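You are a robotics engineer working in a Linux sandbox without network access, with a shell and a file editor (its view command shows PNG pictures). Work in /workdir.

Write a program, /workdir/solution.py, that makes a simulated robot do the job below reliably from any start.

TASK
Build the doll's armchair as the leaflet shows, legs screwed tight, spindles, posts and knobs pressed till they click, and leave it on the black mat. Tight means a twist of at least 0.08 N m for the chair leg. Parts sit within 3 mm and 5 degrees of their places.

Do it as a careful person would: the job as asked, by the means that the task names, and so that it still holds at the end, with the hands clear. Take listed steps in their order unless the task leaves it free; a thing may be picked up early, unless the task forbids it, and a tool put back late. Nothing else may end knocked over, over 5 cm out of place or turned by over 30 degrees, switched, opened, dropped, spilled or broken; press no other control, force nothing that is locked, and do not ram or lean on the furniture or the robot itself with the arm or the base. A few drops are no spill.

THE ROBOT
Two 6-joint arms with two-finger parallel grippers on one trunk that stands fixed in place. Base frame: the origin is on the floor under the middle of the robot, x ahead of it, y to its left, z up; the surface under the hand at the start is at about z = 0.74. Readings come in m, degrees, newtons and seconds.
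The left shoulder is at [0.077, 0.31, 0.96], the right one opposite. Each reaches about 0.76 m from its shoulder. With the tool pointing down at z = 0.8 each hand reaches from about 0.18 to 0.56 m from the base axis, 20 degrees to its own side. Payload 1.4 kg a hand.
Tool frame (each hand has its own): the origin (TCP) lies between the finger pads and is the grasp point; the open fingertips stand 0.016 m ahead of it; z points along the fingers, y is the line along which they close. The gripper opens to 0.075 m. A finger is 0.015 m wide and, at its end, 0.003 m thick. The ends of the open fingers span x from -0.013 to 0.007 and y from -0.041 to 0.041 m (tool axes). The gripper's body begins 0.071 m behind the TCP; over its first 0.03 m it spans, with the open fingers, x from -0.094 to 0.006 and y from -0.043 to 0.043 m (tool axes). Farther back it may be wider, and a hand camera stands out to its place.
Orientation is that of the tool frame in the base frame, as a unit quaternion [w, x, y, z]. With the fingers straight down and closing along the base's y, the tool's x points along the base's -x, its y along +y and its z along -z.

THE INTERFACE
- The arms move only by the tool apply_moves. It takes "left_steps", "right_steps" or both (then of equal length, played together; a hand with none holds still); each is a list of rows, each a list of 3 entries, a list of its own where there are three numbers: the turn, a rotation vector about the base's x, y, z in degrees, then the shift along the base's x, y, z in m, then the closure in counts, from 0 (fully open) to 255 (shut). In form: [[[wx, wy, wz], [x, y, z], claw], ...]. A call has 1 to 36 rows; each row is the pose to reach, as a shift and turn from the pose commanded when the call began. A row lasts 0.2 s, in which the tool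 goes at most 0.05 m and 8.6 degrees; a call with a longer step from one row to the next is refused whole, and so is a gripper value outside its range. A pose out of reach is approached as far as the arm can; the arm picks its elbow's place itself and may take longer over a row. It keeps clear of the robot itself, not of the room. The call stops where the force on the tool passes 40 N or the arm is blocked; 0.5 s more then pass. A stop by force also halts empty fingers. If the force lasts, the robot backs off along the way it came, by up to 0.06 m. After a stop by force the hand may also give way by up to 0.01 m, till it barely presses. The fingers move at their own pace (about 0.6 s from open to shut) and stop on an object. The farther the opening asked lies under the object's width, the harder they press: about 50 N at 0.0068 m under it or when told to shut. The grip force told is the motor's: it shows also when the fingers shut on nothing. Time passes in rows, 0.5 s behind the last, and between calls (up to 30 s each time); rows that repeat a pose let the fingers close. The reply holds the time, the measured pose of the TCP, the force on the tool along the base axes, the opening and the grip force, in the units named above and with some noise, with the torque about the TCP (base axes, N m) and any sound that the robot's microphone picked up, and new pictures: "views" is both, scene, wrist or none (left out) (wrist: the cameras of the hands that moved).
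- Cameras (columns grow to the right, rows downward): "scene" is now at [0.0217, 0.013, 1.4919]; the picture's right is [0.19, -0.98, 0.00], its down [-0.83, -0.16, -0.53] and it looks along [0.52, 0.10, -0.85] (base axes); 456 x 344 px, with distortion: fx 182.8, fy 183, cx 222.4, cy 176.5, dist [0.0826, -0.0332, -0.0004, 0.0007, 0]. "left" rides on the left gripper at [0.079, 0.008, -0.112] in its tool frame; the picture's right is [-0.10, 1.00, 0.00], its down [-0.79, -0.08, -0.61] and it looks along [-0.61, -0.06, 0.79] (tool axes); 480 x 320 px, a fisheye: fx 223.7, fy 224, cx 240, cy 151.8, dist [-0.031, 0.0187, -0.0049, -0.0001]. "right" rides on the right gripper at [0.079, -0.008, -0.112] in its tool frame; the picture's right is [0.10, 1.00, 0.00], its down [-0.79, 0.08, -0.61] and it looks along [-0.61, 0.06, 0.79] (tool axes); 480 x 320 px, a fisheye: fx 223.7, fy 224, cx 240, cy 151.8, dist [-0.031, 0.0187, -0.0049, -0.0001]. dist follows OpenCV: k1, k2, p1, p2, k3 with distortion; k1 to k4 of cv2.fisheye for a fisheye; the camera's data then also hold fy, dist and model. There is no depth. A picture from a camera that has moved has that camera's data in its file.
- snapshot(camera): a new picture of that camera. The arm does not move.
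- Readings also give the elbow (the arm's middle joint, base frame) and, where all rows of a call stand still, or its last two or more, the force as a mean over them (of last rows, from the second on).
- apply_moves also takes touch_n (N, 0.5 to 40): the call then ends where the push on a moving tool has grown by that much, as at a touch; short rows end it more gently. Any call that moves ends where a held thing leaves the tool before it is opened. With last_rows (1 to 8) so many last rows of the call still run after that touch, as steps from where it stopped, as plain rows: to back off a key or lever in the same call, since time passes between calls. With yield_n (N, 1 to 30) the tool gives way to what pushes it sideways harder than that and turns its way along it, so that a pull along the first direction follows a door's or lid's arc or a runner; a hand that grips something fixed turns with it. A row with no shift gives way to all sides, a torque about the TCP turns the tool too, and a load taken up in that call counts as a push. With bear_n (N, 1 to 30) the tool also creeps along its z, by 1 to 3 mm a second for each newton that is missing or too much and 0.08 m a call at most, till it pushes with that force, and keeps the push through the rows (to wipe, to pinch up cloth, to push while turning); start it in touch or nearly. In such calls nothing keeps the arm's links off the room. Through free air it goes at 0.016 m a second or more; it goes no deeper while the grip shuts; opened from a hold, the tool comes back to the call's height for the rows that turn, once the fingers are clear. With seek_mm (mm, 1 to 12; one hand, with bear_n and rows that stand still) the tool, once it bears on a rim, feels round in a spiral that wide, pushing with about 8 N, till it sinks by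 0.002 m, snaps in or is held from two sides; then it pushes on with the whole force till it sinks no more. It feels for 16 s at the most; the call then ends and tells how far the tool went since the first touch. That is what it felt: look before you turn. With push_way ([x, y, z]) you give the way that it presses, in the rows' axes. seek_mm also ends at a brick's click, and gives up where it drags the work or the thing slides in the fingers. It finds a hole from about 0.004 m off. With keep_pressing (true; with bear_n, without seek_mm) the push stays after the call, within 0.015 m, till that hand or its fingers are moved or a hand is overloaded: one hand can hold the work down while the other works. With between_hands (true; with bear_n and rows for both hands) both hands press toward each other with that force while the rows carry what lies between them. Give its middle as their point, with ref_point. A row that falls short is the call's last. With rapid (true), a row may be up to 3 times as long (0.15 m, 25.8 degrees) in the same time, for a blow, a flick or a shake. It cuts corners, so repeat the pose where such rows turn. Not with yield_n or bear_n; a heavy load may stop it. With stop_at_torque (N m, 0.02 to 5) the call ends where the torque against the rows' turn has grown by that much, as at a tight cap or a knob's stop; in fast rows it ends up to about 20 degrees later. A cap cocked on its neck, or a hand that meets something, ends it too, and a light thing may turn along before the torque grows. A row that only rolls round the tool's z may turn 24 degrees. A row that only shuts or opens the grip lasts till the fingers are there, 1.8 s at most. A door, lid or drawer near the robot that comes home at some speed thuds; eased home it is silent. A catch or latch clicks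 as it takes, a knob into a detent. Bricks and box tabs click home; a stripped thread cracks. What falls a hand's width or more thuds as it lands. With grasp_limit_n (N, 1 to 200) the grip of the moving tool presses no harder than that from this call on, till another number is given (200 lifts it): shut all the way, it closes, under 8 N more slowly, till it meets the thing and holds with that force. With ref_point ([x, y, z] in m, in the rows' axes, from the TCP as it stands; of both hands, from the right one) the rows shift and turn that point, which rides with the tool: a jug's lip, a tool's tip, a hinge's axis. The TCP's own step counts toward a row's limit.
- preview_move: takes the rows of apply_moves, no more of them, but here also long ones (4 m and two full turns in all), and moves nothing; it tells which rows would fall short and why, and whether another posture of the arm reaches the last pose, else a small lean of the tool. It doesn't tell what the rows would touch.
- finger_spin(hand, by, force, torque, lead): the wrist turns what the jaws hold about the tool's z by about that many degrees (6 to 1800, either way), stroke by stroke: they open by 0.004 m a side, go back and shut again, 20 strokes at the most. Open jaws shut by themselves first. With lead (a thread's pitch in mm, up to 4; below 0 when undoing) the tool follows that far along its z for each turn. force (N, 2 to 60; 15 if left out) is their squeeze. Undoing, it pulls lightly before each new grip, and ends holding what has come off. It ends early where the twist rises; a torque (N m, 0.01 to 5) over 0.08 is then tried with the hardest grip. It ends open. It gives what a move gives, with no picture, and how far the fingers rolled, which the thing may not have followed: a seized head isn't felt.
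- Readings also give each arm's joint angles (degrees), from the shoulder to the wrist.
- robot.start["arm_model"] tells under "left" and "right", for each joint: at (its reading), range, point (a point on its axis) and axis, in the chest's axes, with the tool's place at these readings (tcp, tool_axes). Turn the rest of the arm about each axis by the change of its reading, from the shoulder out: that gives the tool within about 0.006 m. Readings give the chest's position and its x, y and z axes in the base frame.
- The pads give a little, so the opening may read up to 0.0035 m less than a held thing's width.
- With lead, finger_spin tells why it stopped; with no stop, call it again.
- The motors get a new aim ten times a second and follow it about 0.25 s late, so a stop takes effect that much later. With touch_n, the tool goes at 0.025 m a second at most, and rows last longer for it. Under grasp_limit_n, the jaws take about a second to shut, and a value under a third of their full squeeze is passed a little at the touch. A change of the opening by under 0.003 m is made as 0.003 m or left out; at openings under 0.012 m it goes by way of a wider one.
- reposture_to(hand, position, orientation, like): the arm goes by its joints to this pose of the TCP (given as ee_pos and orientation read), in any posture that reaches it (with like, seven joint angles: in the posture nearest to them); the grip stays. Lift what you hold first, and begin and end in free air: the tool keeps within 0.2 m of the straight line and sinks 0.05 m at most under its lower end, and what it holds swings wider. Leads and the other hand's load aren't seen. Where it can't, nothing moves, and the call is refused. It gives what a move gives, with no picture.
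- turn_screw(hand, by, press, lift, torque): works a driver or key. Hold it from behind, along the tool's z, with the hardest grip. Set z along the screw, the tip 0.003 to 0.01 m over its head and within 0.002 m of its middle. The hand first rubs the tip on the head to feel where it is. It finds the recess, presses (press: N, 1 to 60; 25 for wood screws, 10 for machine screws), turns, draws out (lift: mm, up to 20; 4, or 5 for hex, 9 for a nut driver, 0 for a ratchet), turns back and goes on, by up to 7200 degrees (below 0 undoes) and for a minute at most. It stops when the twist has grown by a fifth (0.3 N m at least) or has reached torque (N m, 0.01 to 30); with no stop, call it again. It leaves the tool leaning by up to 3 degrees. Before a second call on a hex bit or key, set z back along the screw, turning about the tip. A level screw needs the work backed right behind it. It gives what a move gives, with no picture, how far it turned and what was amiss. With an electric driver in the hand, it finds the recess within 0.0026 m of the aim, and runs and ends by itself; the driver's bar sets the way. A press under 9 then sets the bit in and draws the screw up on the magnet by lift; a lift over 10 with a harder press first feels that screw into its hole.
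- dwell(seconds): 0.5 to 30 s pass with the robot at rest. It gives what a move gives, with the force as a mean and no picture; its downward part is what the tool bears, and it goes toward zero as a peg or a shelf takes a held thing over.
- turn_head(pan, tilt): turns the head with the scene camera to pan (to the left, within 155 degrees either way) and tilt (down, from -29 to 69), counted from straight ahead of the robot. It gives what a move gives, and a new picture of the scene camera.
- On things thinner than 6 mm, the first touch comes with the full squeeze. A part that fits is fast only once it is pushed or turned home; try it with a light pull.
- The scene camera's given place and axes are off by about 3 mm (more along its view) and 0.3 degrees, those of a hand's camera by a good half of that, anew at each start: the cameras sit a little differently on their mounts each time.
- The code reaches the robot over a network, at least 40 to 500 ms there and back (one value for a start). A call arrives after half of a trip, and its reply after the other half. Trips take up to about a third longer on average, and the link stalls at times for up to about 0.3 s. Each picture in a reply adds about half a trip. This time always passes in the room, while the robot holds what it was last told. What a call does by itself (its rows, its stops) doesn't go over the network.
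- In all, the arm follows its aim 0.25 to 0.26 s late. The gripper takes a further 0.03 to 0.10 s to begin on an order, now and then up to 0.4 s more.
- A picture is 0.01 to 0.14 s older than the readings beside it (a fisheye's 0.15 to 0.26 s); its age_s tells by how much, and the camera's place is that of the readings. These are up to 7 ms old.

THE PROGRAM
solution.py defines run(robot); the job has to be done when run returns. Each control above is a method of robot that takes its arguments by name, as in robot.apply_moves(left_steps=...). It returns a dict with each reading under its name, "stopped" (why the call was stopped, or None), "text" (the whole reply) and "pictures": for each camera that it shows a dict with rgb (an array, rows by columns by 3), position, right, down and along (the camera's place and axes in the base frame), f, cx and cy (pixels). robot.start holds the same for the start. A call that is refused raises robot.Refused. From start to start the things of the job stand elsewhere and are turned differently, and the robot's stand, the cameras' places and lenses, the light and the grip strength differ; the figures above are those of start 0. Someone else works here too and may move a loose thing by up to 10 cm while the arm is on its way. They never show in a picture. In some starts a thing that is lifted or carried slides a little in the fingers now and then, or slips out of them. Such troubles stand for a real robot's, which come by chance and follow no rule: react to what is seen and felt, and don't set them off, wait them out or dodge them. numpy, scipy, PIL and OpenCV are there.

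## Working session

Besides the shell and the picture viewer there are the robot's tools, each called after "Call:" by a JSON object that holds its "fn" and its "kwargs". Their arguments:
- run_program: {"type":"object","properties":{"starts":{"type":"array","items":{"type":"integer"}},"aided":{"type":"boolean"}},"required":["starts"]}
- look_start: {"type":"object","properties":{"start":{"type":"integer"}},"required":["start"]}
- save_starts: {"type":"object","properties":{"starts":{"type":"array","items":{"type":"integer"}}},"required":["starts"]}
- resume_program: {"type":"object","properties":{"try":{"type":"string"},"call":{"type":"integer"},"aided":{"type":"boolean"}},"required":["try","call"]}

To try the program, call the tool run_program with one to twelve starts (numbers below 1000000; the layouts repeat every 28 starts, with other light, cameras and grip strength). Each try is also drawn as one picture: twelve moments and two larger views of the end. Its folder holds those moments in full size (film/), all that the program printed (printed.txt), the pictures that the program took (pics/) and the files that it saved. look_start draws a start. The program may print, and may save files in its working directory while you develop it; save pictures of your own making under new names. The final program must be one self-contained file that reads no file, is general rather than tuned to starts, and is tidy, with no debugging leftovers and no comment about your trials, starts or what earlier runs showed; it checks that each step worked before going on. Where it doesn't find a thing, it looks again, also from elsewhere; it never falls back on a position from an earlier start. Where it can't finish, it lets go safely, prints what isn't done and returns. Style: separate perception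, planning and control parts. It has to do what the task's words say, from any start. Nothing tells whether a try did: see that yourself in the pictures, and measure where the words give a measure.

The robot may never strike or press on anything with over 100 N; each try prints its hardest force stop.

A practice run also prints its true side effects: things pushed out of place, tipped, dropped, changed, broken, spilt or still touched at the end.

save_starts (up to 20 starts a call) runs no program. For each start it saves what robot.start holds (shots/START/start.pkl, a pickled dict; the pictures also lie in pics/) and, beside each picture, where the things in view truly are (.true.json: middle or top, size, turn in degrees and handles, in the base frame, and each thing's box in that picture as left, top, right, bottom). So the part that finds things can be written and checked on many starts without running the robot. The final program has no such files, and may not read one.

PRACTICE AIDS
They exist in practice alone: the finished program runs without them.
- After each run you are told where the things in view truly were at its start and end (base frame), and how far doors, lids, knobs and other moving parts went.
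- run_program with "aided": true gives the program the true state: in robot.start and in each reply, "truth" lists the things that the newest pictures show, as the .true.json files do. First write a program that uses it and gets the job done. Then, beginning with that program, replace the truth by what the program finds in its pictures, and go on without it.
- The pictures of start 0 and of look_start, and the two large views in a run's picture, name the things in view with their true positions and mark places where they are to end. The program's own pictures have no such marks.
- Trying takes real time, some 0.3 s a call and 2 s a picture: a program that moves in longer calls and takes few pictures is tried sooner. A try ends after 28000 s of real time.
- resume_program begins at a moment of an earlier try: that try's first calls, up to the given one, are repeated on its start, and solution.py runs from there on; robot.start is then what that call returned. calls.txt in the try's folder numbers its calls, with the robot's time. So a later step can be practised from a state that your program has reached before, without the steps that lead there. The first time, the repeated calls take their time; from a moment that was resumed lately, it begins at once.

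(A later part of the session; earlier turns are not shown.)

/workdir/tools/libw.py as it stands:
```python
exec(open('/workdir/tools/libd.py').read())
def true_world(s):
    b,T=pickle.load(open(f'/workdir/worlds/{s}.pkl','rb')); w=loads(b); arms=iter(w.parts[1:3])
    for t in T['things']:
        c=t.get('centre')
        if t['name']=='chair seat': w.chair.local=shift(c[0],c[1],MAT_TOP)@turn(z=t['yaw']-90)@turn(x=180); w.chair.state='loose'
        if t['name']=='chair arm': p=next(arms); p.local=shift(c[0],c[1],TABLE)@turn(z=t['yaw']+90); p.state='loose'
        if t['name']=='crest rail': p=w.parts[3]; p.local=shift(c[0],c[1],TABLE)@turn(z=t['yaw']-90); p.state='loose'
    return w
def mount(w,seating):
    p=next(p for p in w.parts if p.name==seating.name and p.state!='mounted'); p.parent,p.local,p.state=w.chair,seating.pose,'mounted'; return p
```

View /tmp/s.png

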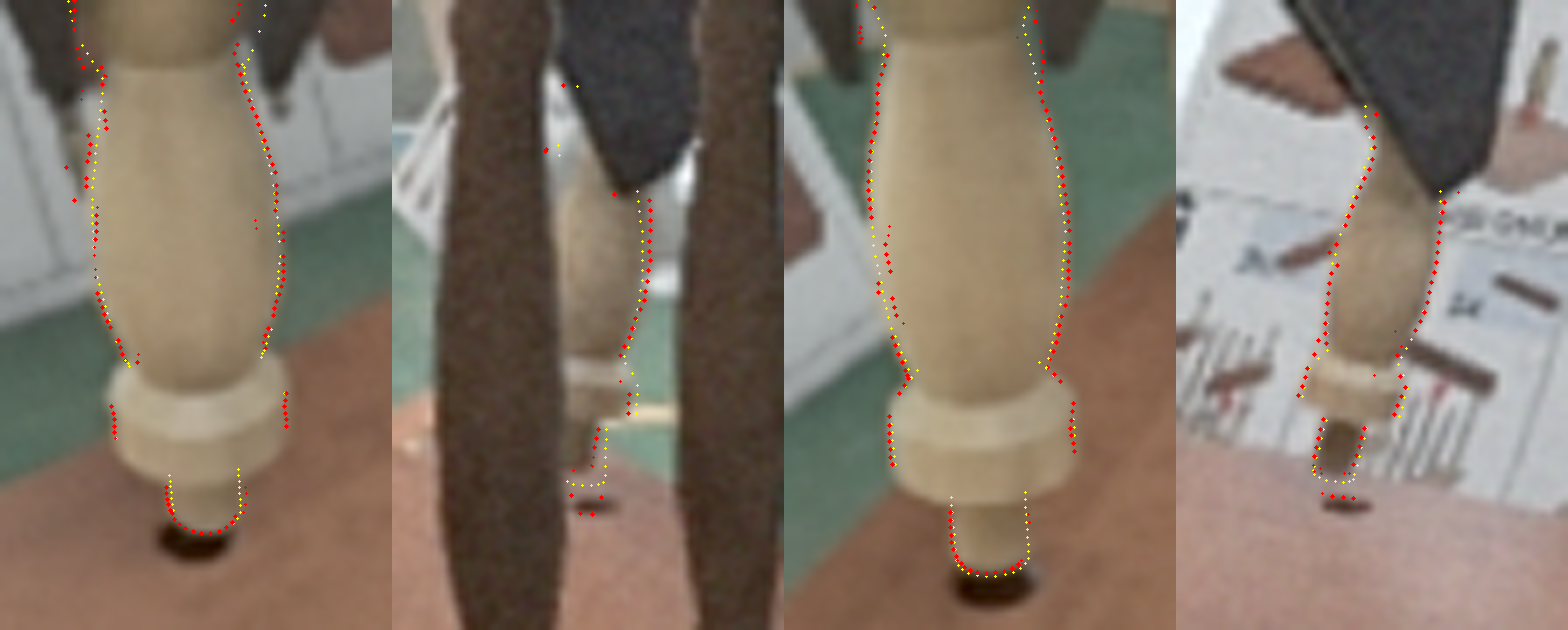

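```bash
cd /workdir && ls && wc -l src/* && cat tools/build.sh && cat tools/mockall.sh && cat /tmp/dbgmock.py; ps aux | grep -a mock | head
```

```text
__pycache__
bak
exp.py
exp1.py
exp2.py
old
pics
runs
shots
solution.py
src
start0
t1.py
t10.py
t11.py
t12.py
t13.py
t14.py
t15.py
t16.py
t17.py
t18.py
t19.py
t2.py
t20.py
t21.py
t22.py
t23.py
t24.py
t25.py
t26.py
t3.py
t4.py
t5.py
t6.py
t7.py
t8.py
t9.py
tools
view
worlds
   361 src/a_geometry.py
   130 src/b1_models.py
    76 src/b2_kinematics.py
   308 src/c_vision.py
   407 src/d_world.py
   148 src/e_planning.py
   485 src/f_grasping.py
   218 src/g_control.py
   143 src/h1_skills.py
   170 src/h2_finding.py
   217 src/h3_fitting.py
   191 src/i_job.py
  2854 total
#!/bin/bash
# build.sh [experiment.py [checkpoint.pkl]]
cd /workdir
if [ -z "$1" ]; then cat src/*.py > solution.py; else
{ cat src/*.py tools/dbg.py; if [ -n "$2" ]; then echo "STATE='$(base64 -w0 $2)'"; else echo "STATE=None"; fi; cat $1; } > solution.py; fi
python3 -m py_compile solution.py && echo built
#!/bin/bash
# mockall.sh "starts" extra args
cd /workdir; export OMP_NUM_THREADS=1 OPENBLAS_NUM_THREADS=1; S=$1; shift
echo $S | tr ' ' '\n' | xargs -P2 -I{} sh -c "timeout 1500 python3 tools/mock.py {} trace dump $* > /tmp/m{}.txt 2>&1"
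for s in $S; do grep -v "^   [a-z]" /tmp/m$s.txt | sed 's/ at call.*//; s/ -[0-9.]*$//' | grep -v "^The chair is built" | cut -c1-150 | uniq -c | tail -8; done
import sys
src=open('/workdir/tools/mock.py').read()
src=src.replace("    run(M);","""    _r=Job.recover
    def rec(self,t):
        print(' < '.join(f.name for f in traceback.extract_tb(t.__traceback__)[::-1]))
        for h in self.world.hands:
            if h.held: print(h.held.name,tw(inverse(self.chair.T)@h.held.T),'true',[tw(inverse(M.w.chair.T)@x.held.T) for x in M.w.hands if x.held],h.q.round(0))
        sys.exit()
    Job.recover=rec
    _p=Fitter.present
    def pres(self,part,move,x):
        if part.name=='crest': print('target',tw(inverse(self.chair.T)@move.target.pose),'local',tw(part.local),'grip',tw(inverse(move.grip.pose)))
        _p(self,part,move,x)
    Fitter.present=pres
    run(M);""")
sys.argv=['mock','1','fast']
exec(src)
agent    10402  0.0  0.0   4320  2612 ?        S    18:41   0:00 grep -a mock
```

```bash
cd /workdir && cat tools/mock.py
```

```text
"""Kinematic stand-in for the simulator: checks logic and planning only.  usage: mock.py start [vision] [fault=kind@n,...]"""
exec(open('/workdir/tools/libw.py').read())
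import copy, traceback
ALL=LEG_SEATINGS+sum(UPPER_SEATINGS,[])
class Mock:
    class Refused(Exception): pass
    def __init__(s,n,vision,faults=()):
        s.vision,s.faults,s.t,s.n,s.pics=vision,dict(faults),0.,0,0; s.rng=np.random.default_rng(n)
        s.start=pickle.load(open(f'/workdir/shots/{n%28}/start.pkl','rb')); w=s.w=true_world(n%28); s.takes=0; s.worst={}
        spots=[c for c in pickle.load(open('/workdir/worlds/knobs.pkl','rb'))[n%28][:2] if c[1]-w.station.position[1]>0.11 or c[0]-w.station.position[0]<-0.13]
        for p in w.parts[4:6]:
            if spots: c=spots.pop(0); p.local=shift(c[0],c[1],TABLE)@turn(z=s.rng.uniform(0,360))@RESTS['knob'][0]; p.state='loose'
            else: s.scatter(p,w.station.position+(0,.25,0),0.22)
        if 'rackknob' in sys.argv:
            k=w.parts[5]; k.local=w.station.T@shift(0.136+s.rng.uniform(0.0115,0.014),s.rng.uniform(0.15,0.36))@turn(z=s.rng.uniform(0,360))@RESTS['knob'][0]; print('MOCK: knob at',k.middle.round(3),round(heading(k.T[:3,2])))
        s.cmd={h:h.linkage.tool(h.q) for h in w.hands}; s.claw={h:0 for h in w.hands}; s.leg={}; s.rig=None
        for h in w.hands: s.place(h,h.q,0.075)
        s.carried={}
    def scatter(s,p,near,within):
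        w=s.w
        while True:
            c=near+s.rng.uniform(-within,within,3)
            if not w.on_bench(c,p.shapes[0].radius) or not 0.22<c[0]<0.56 or abs(c[1])>0.4: continue
            T=shift(c[0],c[1],w.floor_at(c))@turn(z=s.rng.uniform(0,360))@RESTS[p.name][0]
            if clearance(carry_probes(T[None],p.probes),[t for t in w.surroundings() if t not in (p,w.mat,w.bench,w.border)],0.05)[0]>0.025 and w.floor_at(c)==TABLE: break
        p.parent,p.local,p.state=None,T,'loose'
    def place(s,h,q,width):
        h.q,h.width=q,width; h.local=h.linkage.tool(q); h.things=h.body(h,q,width)
    def reply(s,text=''):
        r=dict(stopped=None,text=text,time_s=s.t,pictures={})
        for h in s.w.hands:
            r.update({h.side+'_ee_pos':origin(h.T),h.side+'_orientation':np.roll(Rotation.from_matrix(h.T[:3,:3]).as_quat(),1),h.side+'_gripper_width':h.width,h.side+'_wrist_force':[0,0,0],h.side+'_ft_torque':[0,0,0]})
        return r
    def pinched(s,h):
        g=np.array([(x,y,z) for x in (-.005,0,.004) for z in (0,.006,.012) for y in np.arange(-h.width/2,h.width/2,0.0005)]); best=(0,None,0)
        for p in s.w.parts:
            if p.state=='unseen' or length(p.position-h.position)>0.25: continue
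            y=g[p.clearance(carry(h.T,g))<0,1]
            if len(y)>2 and np.ptp(y)>best[0]: best=(np.ptp(y)+0.0002,p,(y.max()+y.min())/2)
        return best
    def seat_of(s,p):
        for x in ALL:
            o=carry(inverse(s.w.chair.T@x.pose),p.position)
            if x.name==p.name and length(o[:2])<0.005 and o[2]<x.mouths[0]: return x
    def drop(s,h):
        p,h.held=h.held,None; p.attach(None); x=s.seat_of(p); w=s.w
        if x: p.parent,p.local,p.state=w.chair,x.pose,'mounted'; return
        p.state='loose'; best=None
        for rest in ([resting(w.balls(p),SHAPES["seat"][0].centre,T) for T in [turn(x=180),np.eye(4)]+[turn(x=180-SIDE_ANGLE)@turn(z=y) for y in (0,90,180,270)]] if p is w.chair else RESTS[p.name]):
            a=angle_between(p.T[2,:3],rest[2,:3]) if not isinstance(p.shapes[0],Turning) else abs(p.T[2,2]-rest[2,2])
            if best is None or a<best[0]: best=(a,rest)
        k=2 if isinstance(p.shapes[0],Turning) and abs(best[1][2,2])<.9 else int(np.abs(best[1][2,:2]).argmin())
        yaw=heading(p.T[:3,k])-heading(best[1][:3,k]); m=p.middle
        if p is w.chair and best[1][2,2]>.9 and best[0]>4: p.local=lowering(p.T,h.T,lying_side(p),best[0])[0]; m=p.middle
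        p.local=shift(m[0],m[1],w.floor_at(m))@turn(z=yaw)@best[1]
    def apply_moves(s,**kw):
        text=''; stopped=None
        for h in s.w.hands:
            rows=kw.get(h.side+'_steps')
            if not rows: continue
            assert 1<=len(rows)<=36; base=s.cmd[h]; last=np.zeros(6); b=next(x for x in s.rig.world.hands if x.side==h.side); servo=s.rig.servos[b]
            for r,d,claw in rows:
                assert length(vec(r)-last[:3])<=8.6 and length(vec(d)-last[3:])<=0.05; last=np.r_[r,d]; s.t+=0.2
                s.cmd[h]=pose(origin(base)+d,rotation_of(r)@base[:3,:3]); aim=h.linkage.joints(s.cmd[h]); before=h.T
                if np.isnan(aim).any(): print('MOCK: unreachable aim'); continue
                if (len(rows)>8 and claw==s.claw[h] and (s.leg.get(h) or length(vec(r))>1e-3 and not pressing()) or r is rows[-1][0]):
                    aim=aim-servo.load(h.q); s.place(h,np.clip(h.q,aim-FRICTION,aim+FRICTION),h.width)
                if h in s.leg:
                    leg=s.leg[h]; a=-rotvec_of(h.T[:3,:3]@before[:3,:3].T)[2]; over=max(leg.turned+a-1080,0); leg.turned+=a-over
                    s.w.chair.local=turn_about(leg.position,(0,0,-over))@s.w.chair.local
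                if claw!=s.claw[h]:
                    s.claw[h]=claw; width=float(np.interp(claw,(0,100,190,255),(.075,.0461,.019,0)))
                    if claw==255:
                        width,p,y=s.pinched(h)
                        if p is not None and p.name=='leg' and p.state=='mounted':
                            if servo_screwing(): s.leg[h]=p; p=None
                            else: p=s.w.chair
                        if p is not None:
                            p.attach(h); p.local=shift(y=-y)@p.local; p.state,h.held='held',p; s.takes+=1; s.carried[h]=0
                    else:
                        s.leg.pop(h,None)
                        if h.held: s.drop(h)
                    s.place(h,h.q,width)
            if h.held:
                s.carried[h]+=1; f=s.faults.get(s.takes)
                if f=='slide' and s.carried[h]==3: h.held.local=turn(y=12)@shift(z=0.005)@h.held.local; print('MOCK: slide',h.held.name)
                if f=='slip' and s.carried[h]==3:
                    p=h.held; s.drop(h); s.place(h,h.q,0.0); stopped='slipped'; print('MOCK: slip',p.name)
                    if p is not s.w.chair: s.scatter(p,p.middle,0.15)
            if h.held and servo.push is not None and servo.push[0][2]<-10 and s.seat_of(h.held): text='heard: click'
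            for name,things in () if 'fast' in sys.argv else (('hand',h.things[:4]),('load',s.w.assembly(h.held) if h.held else [])):
                own=s.w.assembly(h.held) if h.held else []
                obs=[t for t in s.w.surroundings()+s.w.other(h).things if t not in own and t is not s.leg.get(h) and (name=='hand' or t.name in('finger','housing','camera','link','leaflet'))]
                for t in things:
                    for o in obs:
                        c=clearance(carry_probes(t.T[None],t.probes),[o])[0]
                        if c<-0.0015: print(f'MOCK: touch {h.side} {t.name} - {o.name} {1000*c:.1f} at call {s.n}')
        s.t+=0.9; s.n+=1; r=s.reply(text); r['stopped']=stopped; return r
    def turn_head(s,**k): return s.reply()
    def snapshot(s,camera):
        s.t+=0.7; s.n+=1; s.pics+=1; r=s.reply(); w=s.w; pic=dict(s.start['pictures'][camera])
        if s.faults.get(s.takes+1)=='move':
            h=w.hands[camera=='right']; near=[p for p in w.parts if p.state=='loose' and length(p.middle-h.position)<0.08]
            if near: s.scatter(near[0],near[0].middle,0.08); print('MOCK: moved',near[0].name); del s.faults[s.takes+1]
        v=w.view(camera,pic); T=v.T; pic.update(position=origin(T),right=T[:3,0],down=T[:3,1],along=T[:3,2])
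        if s.vision:
            px=np.stack(np.meshgrid(*[np.arange(n) for n in v.size]),-1); rays=v.rays(px)
            rg,ti=cast(v.position,rays.reshape(-1,3),w.scene(v)); rg=rg.reshape(px.shape[:2]); ti=ti.reshape(px.shape[:2]+(3,))
            ti=np.where(np.isnan(ti),np.where(np.isfinite(rg)[...,None],(0.5,0.1,-0.25),(0.2,-0.15,0.02)),ti)+(-0.25,0.17,4.45/4)
            g=4*ti[...,2]-(ti[...,0]-ti[...,1])/3; rgb=np.exp(np.stack([g+ti[...,0],g,g-ti[...,1]],-1))
            P=rays*np.minimum(rg,3)[...,None]; nrm=unit(np.cross(np.roll(P,-1,0)-P,np.roll(P,-1,1)-P))
            rgb=rgb*(0.75+0.25*np.abs(nrm@unit(vec(.3,.2,1))))[...,None]-6
            pic['rgb']=np.clip(cv2.GaussianBlur(rgb.astype(np.float32),(0,0),0.7)+s.rng.normal(0,1.5,rgb.shape),0,255).astype(np.uint8)
        r['pictures']={camera:pic}; return r
def pressing(): return any(f.name=='press' for f in traceback.extract_stack())
def servo_screwing(): return any(f.name=='screw' for f in traceback.extract_stack())
def blind(m):
    def twin(w,p):
        c=[t for t in m.w.parts if t.name==p.name]; return min(c,key=lambda t:length(t.middle-p.middle))
    def track(w,pictures,subjects=(),least=0):
        missing=[]
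        for p in subjects:
            t=twin(w,p)
            if length(t.middle-p.middle)>0.015: missing.append(p); continue
            T=t.T
            if isinstance(p.shapes[0],Turning): T=T@turn(z=heading((inverse(T)@p.T)[:3,0]))
            elif p.name=='crest' and T[:3,0]@p.T[:3,0]+T[:3,1]@p.T[:3,1]<0: T=T@turn(z=180)
            p.local=T if p.parent is None else inverse(p.parent.T)@T
        return missing
    def candidates(w,p,view,near=None,within=1.):
        known=[x for x in w.parts if x is not p and x.name==p.name and x.state!='unseen']
        return [t.T for t in m.w.parts if t.name==p.name and t.state=='loose' and (t.name!='knob' or view.bares(t.middle[None],[x for x in w.scene(view) if x.name!='knob'])[0]) and all(length(t.middle-k.middle)>0.012 for k in known) and (near is None or length(t.middle-near)<within)]
    def identify(w,p,view,guesses): p.parent,p.local,p.state=None,guesses[0],'loose'; p.doubt=p.drift(); return .9
    def survey(w,pic): w.head=m.w.head; w.station.local=m.w.station.local; w.leaflet.local=m.w.leaflet.local; return True
    World.track,World.candidates,World.identify,World.survey=track,candidates,identify,survey
    def locate(w,views): w.chair.parent,w.chair.local,w.chair.state=None,m.w.chair.T,'loose'; w.chair.doubt=w.chair.drift(); return True
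    World.locate_chair=locate
    World.calibrate=lambda *a:None; World.is_gone=lambda *a:False
    World.find_between_pads=lambda w,p,*a: setattr(p,'local',inverse(p.parent.T)@twin(w,p).T)
def trace(cls,*names):
    for name in names:
        def f(self,*a,_f=getattr(cls,name),_n=name,**k):
            t=time.process_time(); r0=M.t
            try: return _f(self,*a,**k)
            finally: print(f'   {_n}',*[getattr(x,'name',None) or getattr(getattr(x,'hand',None),'side','') for x in a],f'cpu {time.process_time()-t:.0f} robot {M.t-r0:.0f}',flush=True)
        setattr(cls,name,f)
if __name__=='__main__':
    n=int(sys.argv[1]); faults=[(int(x.split('@')[1]),x.split('@')[0]) for x in sys.argv[2:] if '@' in x]
    M=Mock(n,'vision' in sys.argv,faults)
    if not M.vision: blind(M)
    _init=Rig.__init__
    def init(self,*a): _init(self,*a); M.rig=self
    Rig.__init__=init
    if 'fast' in sys.argv:
        def screw(self,leg,seating):
            t=min((p for p in M.w.parts if p.name=='leg'),key=lambda p:length(p.position-leg.position)); plan_strokes(self.world,leg); leg.local=seating.pose; leg.done=True
            M.w.chair.local=turn_about(t.position,(0,0,-M.rng.uniform(6,16)))@M.w.chair.local; self.world.track({},[self.chair]) or 0; self.chair.local=M.w.chair.T
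        Fitter.screw=screw
    if 'trace' in sys.argv: trace(Job,'mount','get_ready'); trace(Fitter,'carry_by_leg','stand_up','put_down'); trace(Finder,'search'); trace(Job,'stand_chair','clear_ground')
    if 'dump' in sys.argv:
        _c=Job.clear_away
        def c(self): open(f'/tmp/mock{n}.pkl','wb').write(dumps(self.world)); _c(self)
        Job.clear_away=c
    if 'exp' in sys.argv:
        os.makedirs('/tmp/expdir',exist_ok=True); os.chdir('/tmp/expdir'); exec(open('/workdir/tools/dbg.py').read()); STATE=None; exec(open('/workdir/exp.py').read())
    run(M); print(f'start {n}: robot {M.t:.0f}s calls {M.n} pics {M.pics} cpu {time.process_time():.0f} takes {M.takes}', 'true mounted',sum(p.state=='mounted' for p in M.w.parts),'yaw %.0f'%heading(M.w.chair.T[:3,0]),(M.w.chair.position-M.w.station.position)[:2].round(3))
```

```bash
cd /workdir && export OMP_NUM_THREADS=1 && sed -i "s/sys.argv=\['mock','1','fast'\]/sys.argv=['mock',sys.argv[1],'fast']/" /tmp/dbgmock.py && (timeout 560 python3 /tmp/dbgmock.py 4 > /tmp/d4.txt 2>&1 &) ; (timeout 560 python3 /tmp/dbgmock.py 6 > /tmp/d6.txt 2>&1 &) ; cat src/i_job.py src/h1_skills.py
```

```text
# ======================================================================================
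# The job.
# ======================================================================================

ATTEMPTS = 6


class Job:
    def __init__(self, rig):
        self.rig, self.world, self.chair = rig, rig.world, rig.world.chair
        self.finder, self.fitter = Finder(rig), Fitter(rig)

    def persist(self, step, *arguments):
        """Do a step. After any trouble, sort things out and go on with it."""
        trouble = None
        for hand in self.world.hands:
            hand.shunned, hand.wariness = [], 0.0
        for part in self.world.parts:
            part.elusive = False
        for _ in range(ATTEMPTS):
            try:
                if trouble:
                    self.recover(trouble)
                return step(*arguments)
            except (Stuck, np.linalg.LinAlgError) as error:
                print("Trouble:", error)
                trouble = error
        raise Stuck(str(trouble))

    def recover(self, trouble):
        """Get the empty hands clear, and find again what has gone astray."""
        lost = [trouble.part] if isinstance(trouble, Lost) else []
        for hand in self.world.hands:
            hand.shunned.append(hand.q)
            self.rig.exert(hand)
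            if hand.held is self.chair or hand.held and hand.width < EMPTY_WIDTH:
                lost.append(hand.held)
                self.let_go(hand)
            elif not hand.held and self.rig.servos[hand].claw == claw_for(0):
                self.rig.set_opening(hand, max(hand.width + 2 * FINGER_GAP, 0.03))
        places = {part: part.middle for part in lost}
        if self.chair in lost:
            self.finder.spot_chair()
        for hand in self.world.hands:
            if not hand.held and Space(self.world, hand).clearance(hand.q[None])[0] < ROUTE_MARGIN:
                self.fitter.withdraw(hand)
        for part, place in places.items():
            self.finder.find_again(part)
            part.elusive = length(part.middle - place) < 0.004

    def let_go(self, hand):
        """Open a hand where what it holds cannot fall: on the chair, on the mat, or where it was taken from."""
        part = hand.held
        if any(part is self.world.occupant(seating) for seating in LEG_SEATINGS + sum(UPPER_SEATINGS, [])):
            self.fitter.release(part, RELEASE_GAP, self.chair)
        elif hand.width < EMPTY_WIDTH:
            self.fitter.release(part, 2 * FINGER_GAP)
        elif part is self.chair:
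            landed = hovering(self.world, pose(rotation=part.T[:3, :3]), carry(part.T, CHAIR_MIDDLE))
            with contextlib.suppress(Stuck):
                self.fitter.glide(hand, landed @ inverse(part.local), step=0.004, free=False)
            self.fitter.release(part, 2 * FINGER_GAP)
        else:
            self.fitter.put_down(part, part.taken_from)

    def site(self, seating):
        return Site(self.chair.T @ seating.pose, seating.mouths[0] + 0.02, RELEASE_GAP)

    def choose(self, name):
        """The part of a kind to take next."""
        spares = [part for part in self.world.parts if part.name == name and part.state != "mounted"]
        return min(spares, key=lambda part: (("held", "loose", "racked", "unseen").index(part.state),
                                             abs(part.position[1] - self.chair.position[1])))

    def set_down(self, part, place):
        self.fitter.put_down(part, place)
        self.finder.find_again(part)

    def bring(self, part, seating):
        """Get a part into a hand that can fit it, by way of the bench if that needs a new grip."""
        if part.state == "unseen":
            self.finder.find(part)
        for _ in range(8):
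            move = plan_carry(self.world, part, self.site(seating))
            if part.state != "held":
                self.fitter.pick_up(part, move)
            elif move.last:
                return move
            else:
                self.set_down(part, move.target.pose)
        raise Stuck(f"no good grip on the {part.name}")

    def mount(self, seating):
        """Fit a part to a place on the chair. If one is on its way there already, go on with that."""
        part = self.world.occupant(seating)
        if part is None:
            part = self.choose(seating.name)
            self.fitter.present(part, self.bring(part, seating), seating)
        elif part.state == "mounted" and part.name != "leg" and not part.done:
            self.fitter.take_as_planned(part, plan_carry(self.world, part, self.site(seating)))
        if part.state == "held":
            self.fitter.insert(part, seating)
        if part.name == "leg" and not part.done:
            self.fitter.screw(part, seating)

    def open_places(self, seatings):
        return [seating for seating in seatings if not getattr(self.world.occupant(seating), "done", False)]

    def mount_all(self, seatings):
        """Fill some places of one kind, working towards the side that the parts come from."""
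        while places := self.open_places(seatings):
            foot = self.world.hand_for(places[0].name).linkage.foot
            self.persist(self.mount, max(places, key=lambda seating: length(origin(self.chair.T @ seating.pose) - foot)))

    def clear_ground(self):
        """Move the loose parts that the chair would hem in."""
        for part in sorted(self.world.parts[1:], key=lambda part: part.state != "held"):
            if part.state == "loose" and (move := plan_clearing(self.world, part)):
                self.fitter.pick_up(part, move)
            if part.state == "held":
                move = plan_clearing(self.world, part)
                self.set_down(part, move.target.pose if move else part.taken_from)

    def stand_chair(self, is_done):
        for _ in range(5):
            if is_done():
                return
            turnover = plan_turnover(self.world)
            if turnover.tipped:
                self.fitter.stand_up(turnover)
            else:
                self.fitter.carry_by_leg(turnover)
        raise Stuck("the chair cannot be stood on the mat")

    def get_ready(self):
        self.finder.survey()
        self.persist(self.finder.find_chair)
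        self.try_to(self.finder.find_loose_parts)

    def try_to(self, step, *arguments):
        """Do a step that only makes the later ones easier."""
        try:
            self.persist(step, *arguments)
        except Stuck:
            self.clear_away()

    def assemble(self):
        self.try_to(self.clear_ground)
        self.mount_all(LEG_SEATINGS)
        self.try_to(self.finder.find_loose_parts, True)
        self.try_to(self.clear_ground)
        self.persist(self.stand_chair, lambda: self.chair.T[2, 2] > 0.9)
        self.try_to(self.stand_chair, self.world.stands_on_mat)
        for seatings in UPPER_SEATINGS:
            self.mount_all(seatings)
        self.clear_away()
        self.persist(self.fitter.look, ["scene"], self.chair)

    def clear_away(self):
        """Let go of everything and park the hands."""
        for hand in self.world.hands:
            with contextlib.suppress(Stuck):
                self.rig.exert(hand)
                if hand.held:
                    self.let_go(hand)
            with contextlib.suppress(Stuck):
                if self.rig.servos[hand].claw == claw_for(0) and not hand.held:
                    self.rig.set_opening(hand, hand.width + 2 * FINGER_GAP)
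                if Space(self.world, hand).clearance(hand.q[None])[0] < ROUTE_MARGIN:
                    self.fitter.withdraw(hand)
                self.fitter.park(hand)

    def left_undone(self):
        undone = [f"{len(places)} x {places[0].name}" for seatings in [LEG_SEATINGS] + UPPER_SEATINGS
                  if (places := self.open_places(seatings))]
        return undone + ["standing the chair on the mat"] * (not self.world.stands_on_mat())


def run(robot):
    job = Job(Rig(robot, World(robot.start)))
    try:
        job.get_ready()
        job.assemble()
    except Stuck as trouble:
        print("Giving up:", trouble)
    finally:
        job.clear_away()
    undone = job.left_undone()
    print("Not done: " + ", ".join(undone) if undone else "The chair is built and stands on the mat.")


# ======================================================================================
# Control: looking, travelling, taking hold and setting down.
# ======================================================================================

EMPTY_WIDTH = 0.003
LIGHT_SQUEEZE = 9
SURE = 0.5


class Lost(Stuck):
    """A part is not where it should be."""

    def __init__(self, part):
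        super().__init__(f"the {part.name} is not where it should be")
        self.part = part


def parking(hand):
    return tool_pose((0.22, 0.47 * hand.linkage.sign, 1.03), 30 * hand.linkage.sign, 30)


class Skills:
    def __init__(self, rig):
        self.rig, self.world, self.chair = rig, rig.world, rig.world.chair

    def look(self, cameras, *parts, least=FOUND):
        for part in self.world.track(self.rig.pictures(*cameras), parts, least):
            raise Lost(part)

    def eyes(self, hand, point):
        """A hand's camera, and the other's if that sees the point."""
        return [eye.side for eye in self.world.hands if eye is hand or eye.sees(point)]

    @staticmethod
    def check(hand, stopped):
        if hand.held and hand.width < EMPTY_WIDTH:
            raise Lost(hand.held)
        if stopped:
            raise (NoWay if "other arm" in stopped else Stuck)(f"the {hand.side} hand was stopped: {stopped}")

    def glide(self, hand, *poses, step=0.008, free=True):
        self.check(hand, self.rig.glide(hand, *poses, step=step, free=free))

    def travel(self, hand, T):
        """Take a hand to a pose by a free way. If there is none, the other hand is parked first."""
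        other = self.world.other(hand)
        try:
            self.check(hand, self.rig.travel(hand, T))
        except NoWay:
            if other.held:
                raise
            self.check(other, self.rig.travel(other, parking(other)))
            self.check(hand, self.rig.travel(hand, T))

    def park(self, hand):
        if gap(hand.T, parking(hand))[0] > 0.03:
            self.travel(hand, parking(hand))

    def make_way(self, hand, tools):
        """Park the other hand if it is near where this one is to go."""
        other = self.world.other(hand)
        space = Space(self.world, other)
        space.obstacles, space.floor = [thing for T in tools for thing in hand.body_at(T, FULL_OPENING)], []
        if space.clearance(other.q[None])[0] < 0.02:
            self.park(other)

    def post_watcher(self, hand, point, tools):
        """Bring the other hand's camera to where it sees a point from across this hand's line of sight, if there is such a place."""
        other = self.world.other(hand)
        bodies = [thing for T in tools for thing in hand.body_at(T, hand.width + 2 * RELEASE_GAP)]
        T = viewpoint(self.world, other, point, bodies + hand.things, across=point - hand.camera.position, part=hand.held)
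        if T is not None:
            with contextlib.suppress(NoWay):
                self.travel(other, T)

    def take(self, hand, grip, part, gap=FINGER_GAP):
        """Bring the open fingers round a part, correcting the way by what the hand's camera sees, and shut them."""
        def tool(distance):
            return part.T @ grip.pose @ shift(z=-distance)

        self.make_way(hand, stations(tool(0), LIFT))
        if hand.width > grip.width + 2 * gap + 0.004:
            self.rig.set_opening(hand, grip.width + 2 * gap)
        self.travel(hand, tool(BACK_OFF))
        self.rig.set_opening(hand, grip.width + 2 * gap)
        self.look([hand.side], part)
        self.glide(hand, tool(0.6 * BACK_OFF))
        self.look([hand.side], part, least=SURE if part.state == "loose" else FOUND)
        if gap < FINGER_GAP:
            self.rig.settle(hand, tool(0.6 * BACK_OFF), within=0.001, tries=3)
        self.glide(hand, tool(0.6 * BACK_OFF), tool(0))
        self.rig.settle(hand, tool(0), within=0.0015, slack=0.0015, tries=3)
        self.rig.shut(hand, FULL_SQUEEZE if grip.square else LIGHT_SQUEEZE)
        self.check_grip(hand, grip, part)
        part.taken_from, part.grip = part.T, grip
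        part.attach(hand)
        part.local = shift(y=-carry(part.local, origin(grip.pose))[1]) @ part.local
        part.state, hand.held = "held", part
        part.doubt = 2 * part.drift() if grip.square else part.doubt_on_bench(tilt=3, yaw=15, xy=0.004, z=0.001)

    @staticmethod
    def check_grip(hand, grip, part):
        if not (-0.005 if grip.square else -0.55 * grip.width) < hand.width - grip.width < 0.003 + 0.003 * (not grip.square):
            raise Lost(part)

    def take_as_planned(self, part, move):
        part.local = part.local @ inverse(part.T) @ move.source.pose
        self.take(move.hand, move.grip, part, move.source.gap)

    def pick_up(self, part, move):
        self.take_as_planned(part, move)
        self.glide(move.hand, shift(z=LIFT) @ move.hand.T, free=False)

    def release(self, part, gap, parent=None):
        """Open the fingers. The part stays where it is: on the bench, or on the chair."""
        hand = part.parent
        part.attach(parent)
        part.state, hand.held = "mounted" if parent else "loose", None
        part.doubt = 2 * part.drift()
        self.rig.set_opening(hand, hand.width + 2 * gap + 0.002)

    def withdraw(self, hand):
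        T = Space(self.world, hand).withdrawal(hand.T)
        if T is not None:
            self.glide(hand, T, free=False)

    def leave(self, part, place, gap=FINGER_GAP):
        """Let go of a part that has landed, and take it to lie as it does at a place close by."""
        self.release(part, gap)
        part.local = shift(*(part.middle - carry(place, part.shapes[0].centre))[:2]) @ place

    def put_down(self, part, place):
        hand = part.parent
        self.make_way(hand, stations(place @ inverse(part.local), LIFT))
        self.travel(hand, shift(z=LIFT) @ place @ inverse(part.local))
        self.world.track(self.rig.pictures(hand.side), [part] * part.grip.square)
        self.rig.settle(hand, shift(z=LIFT) @ place @ inverse(part.local), within=0.002, tries=3)
        self.glide(hand, shift(z=0.005) @ place @ inverse(part.local))
        self.glide(hand, shift(z=-0.001) @ place @ inverse(part.local), step=0.004, free=False)
        self.leave(part, place)
        self.withdraw(hand)
```

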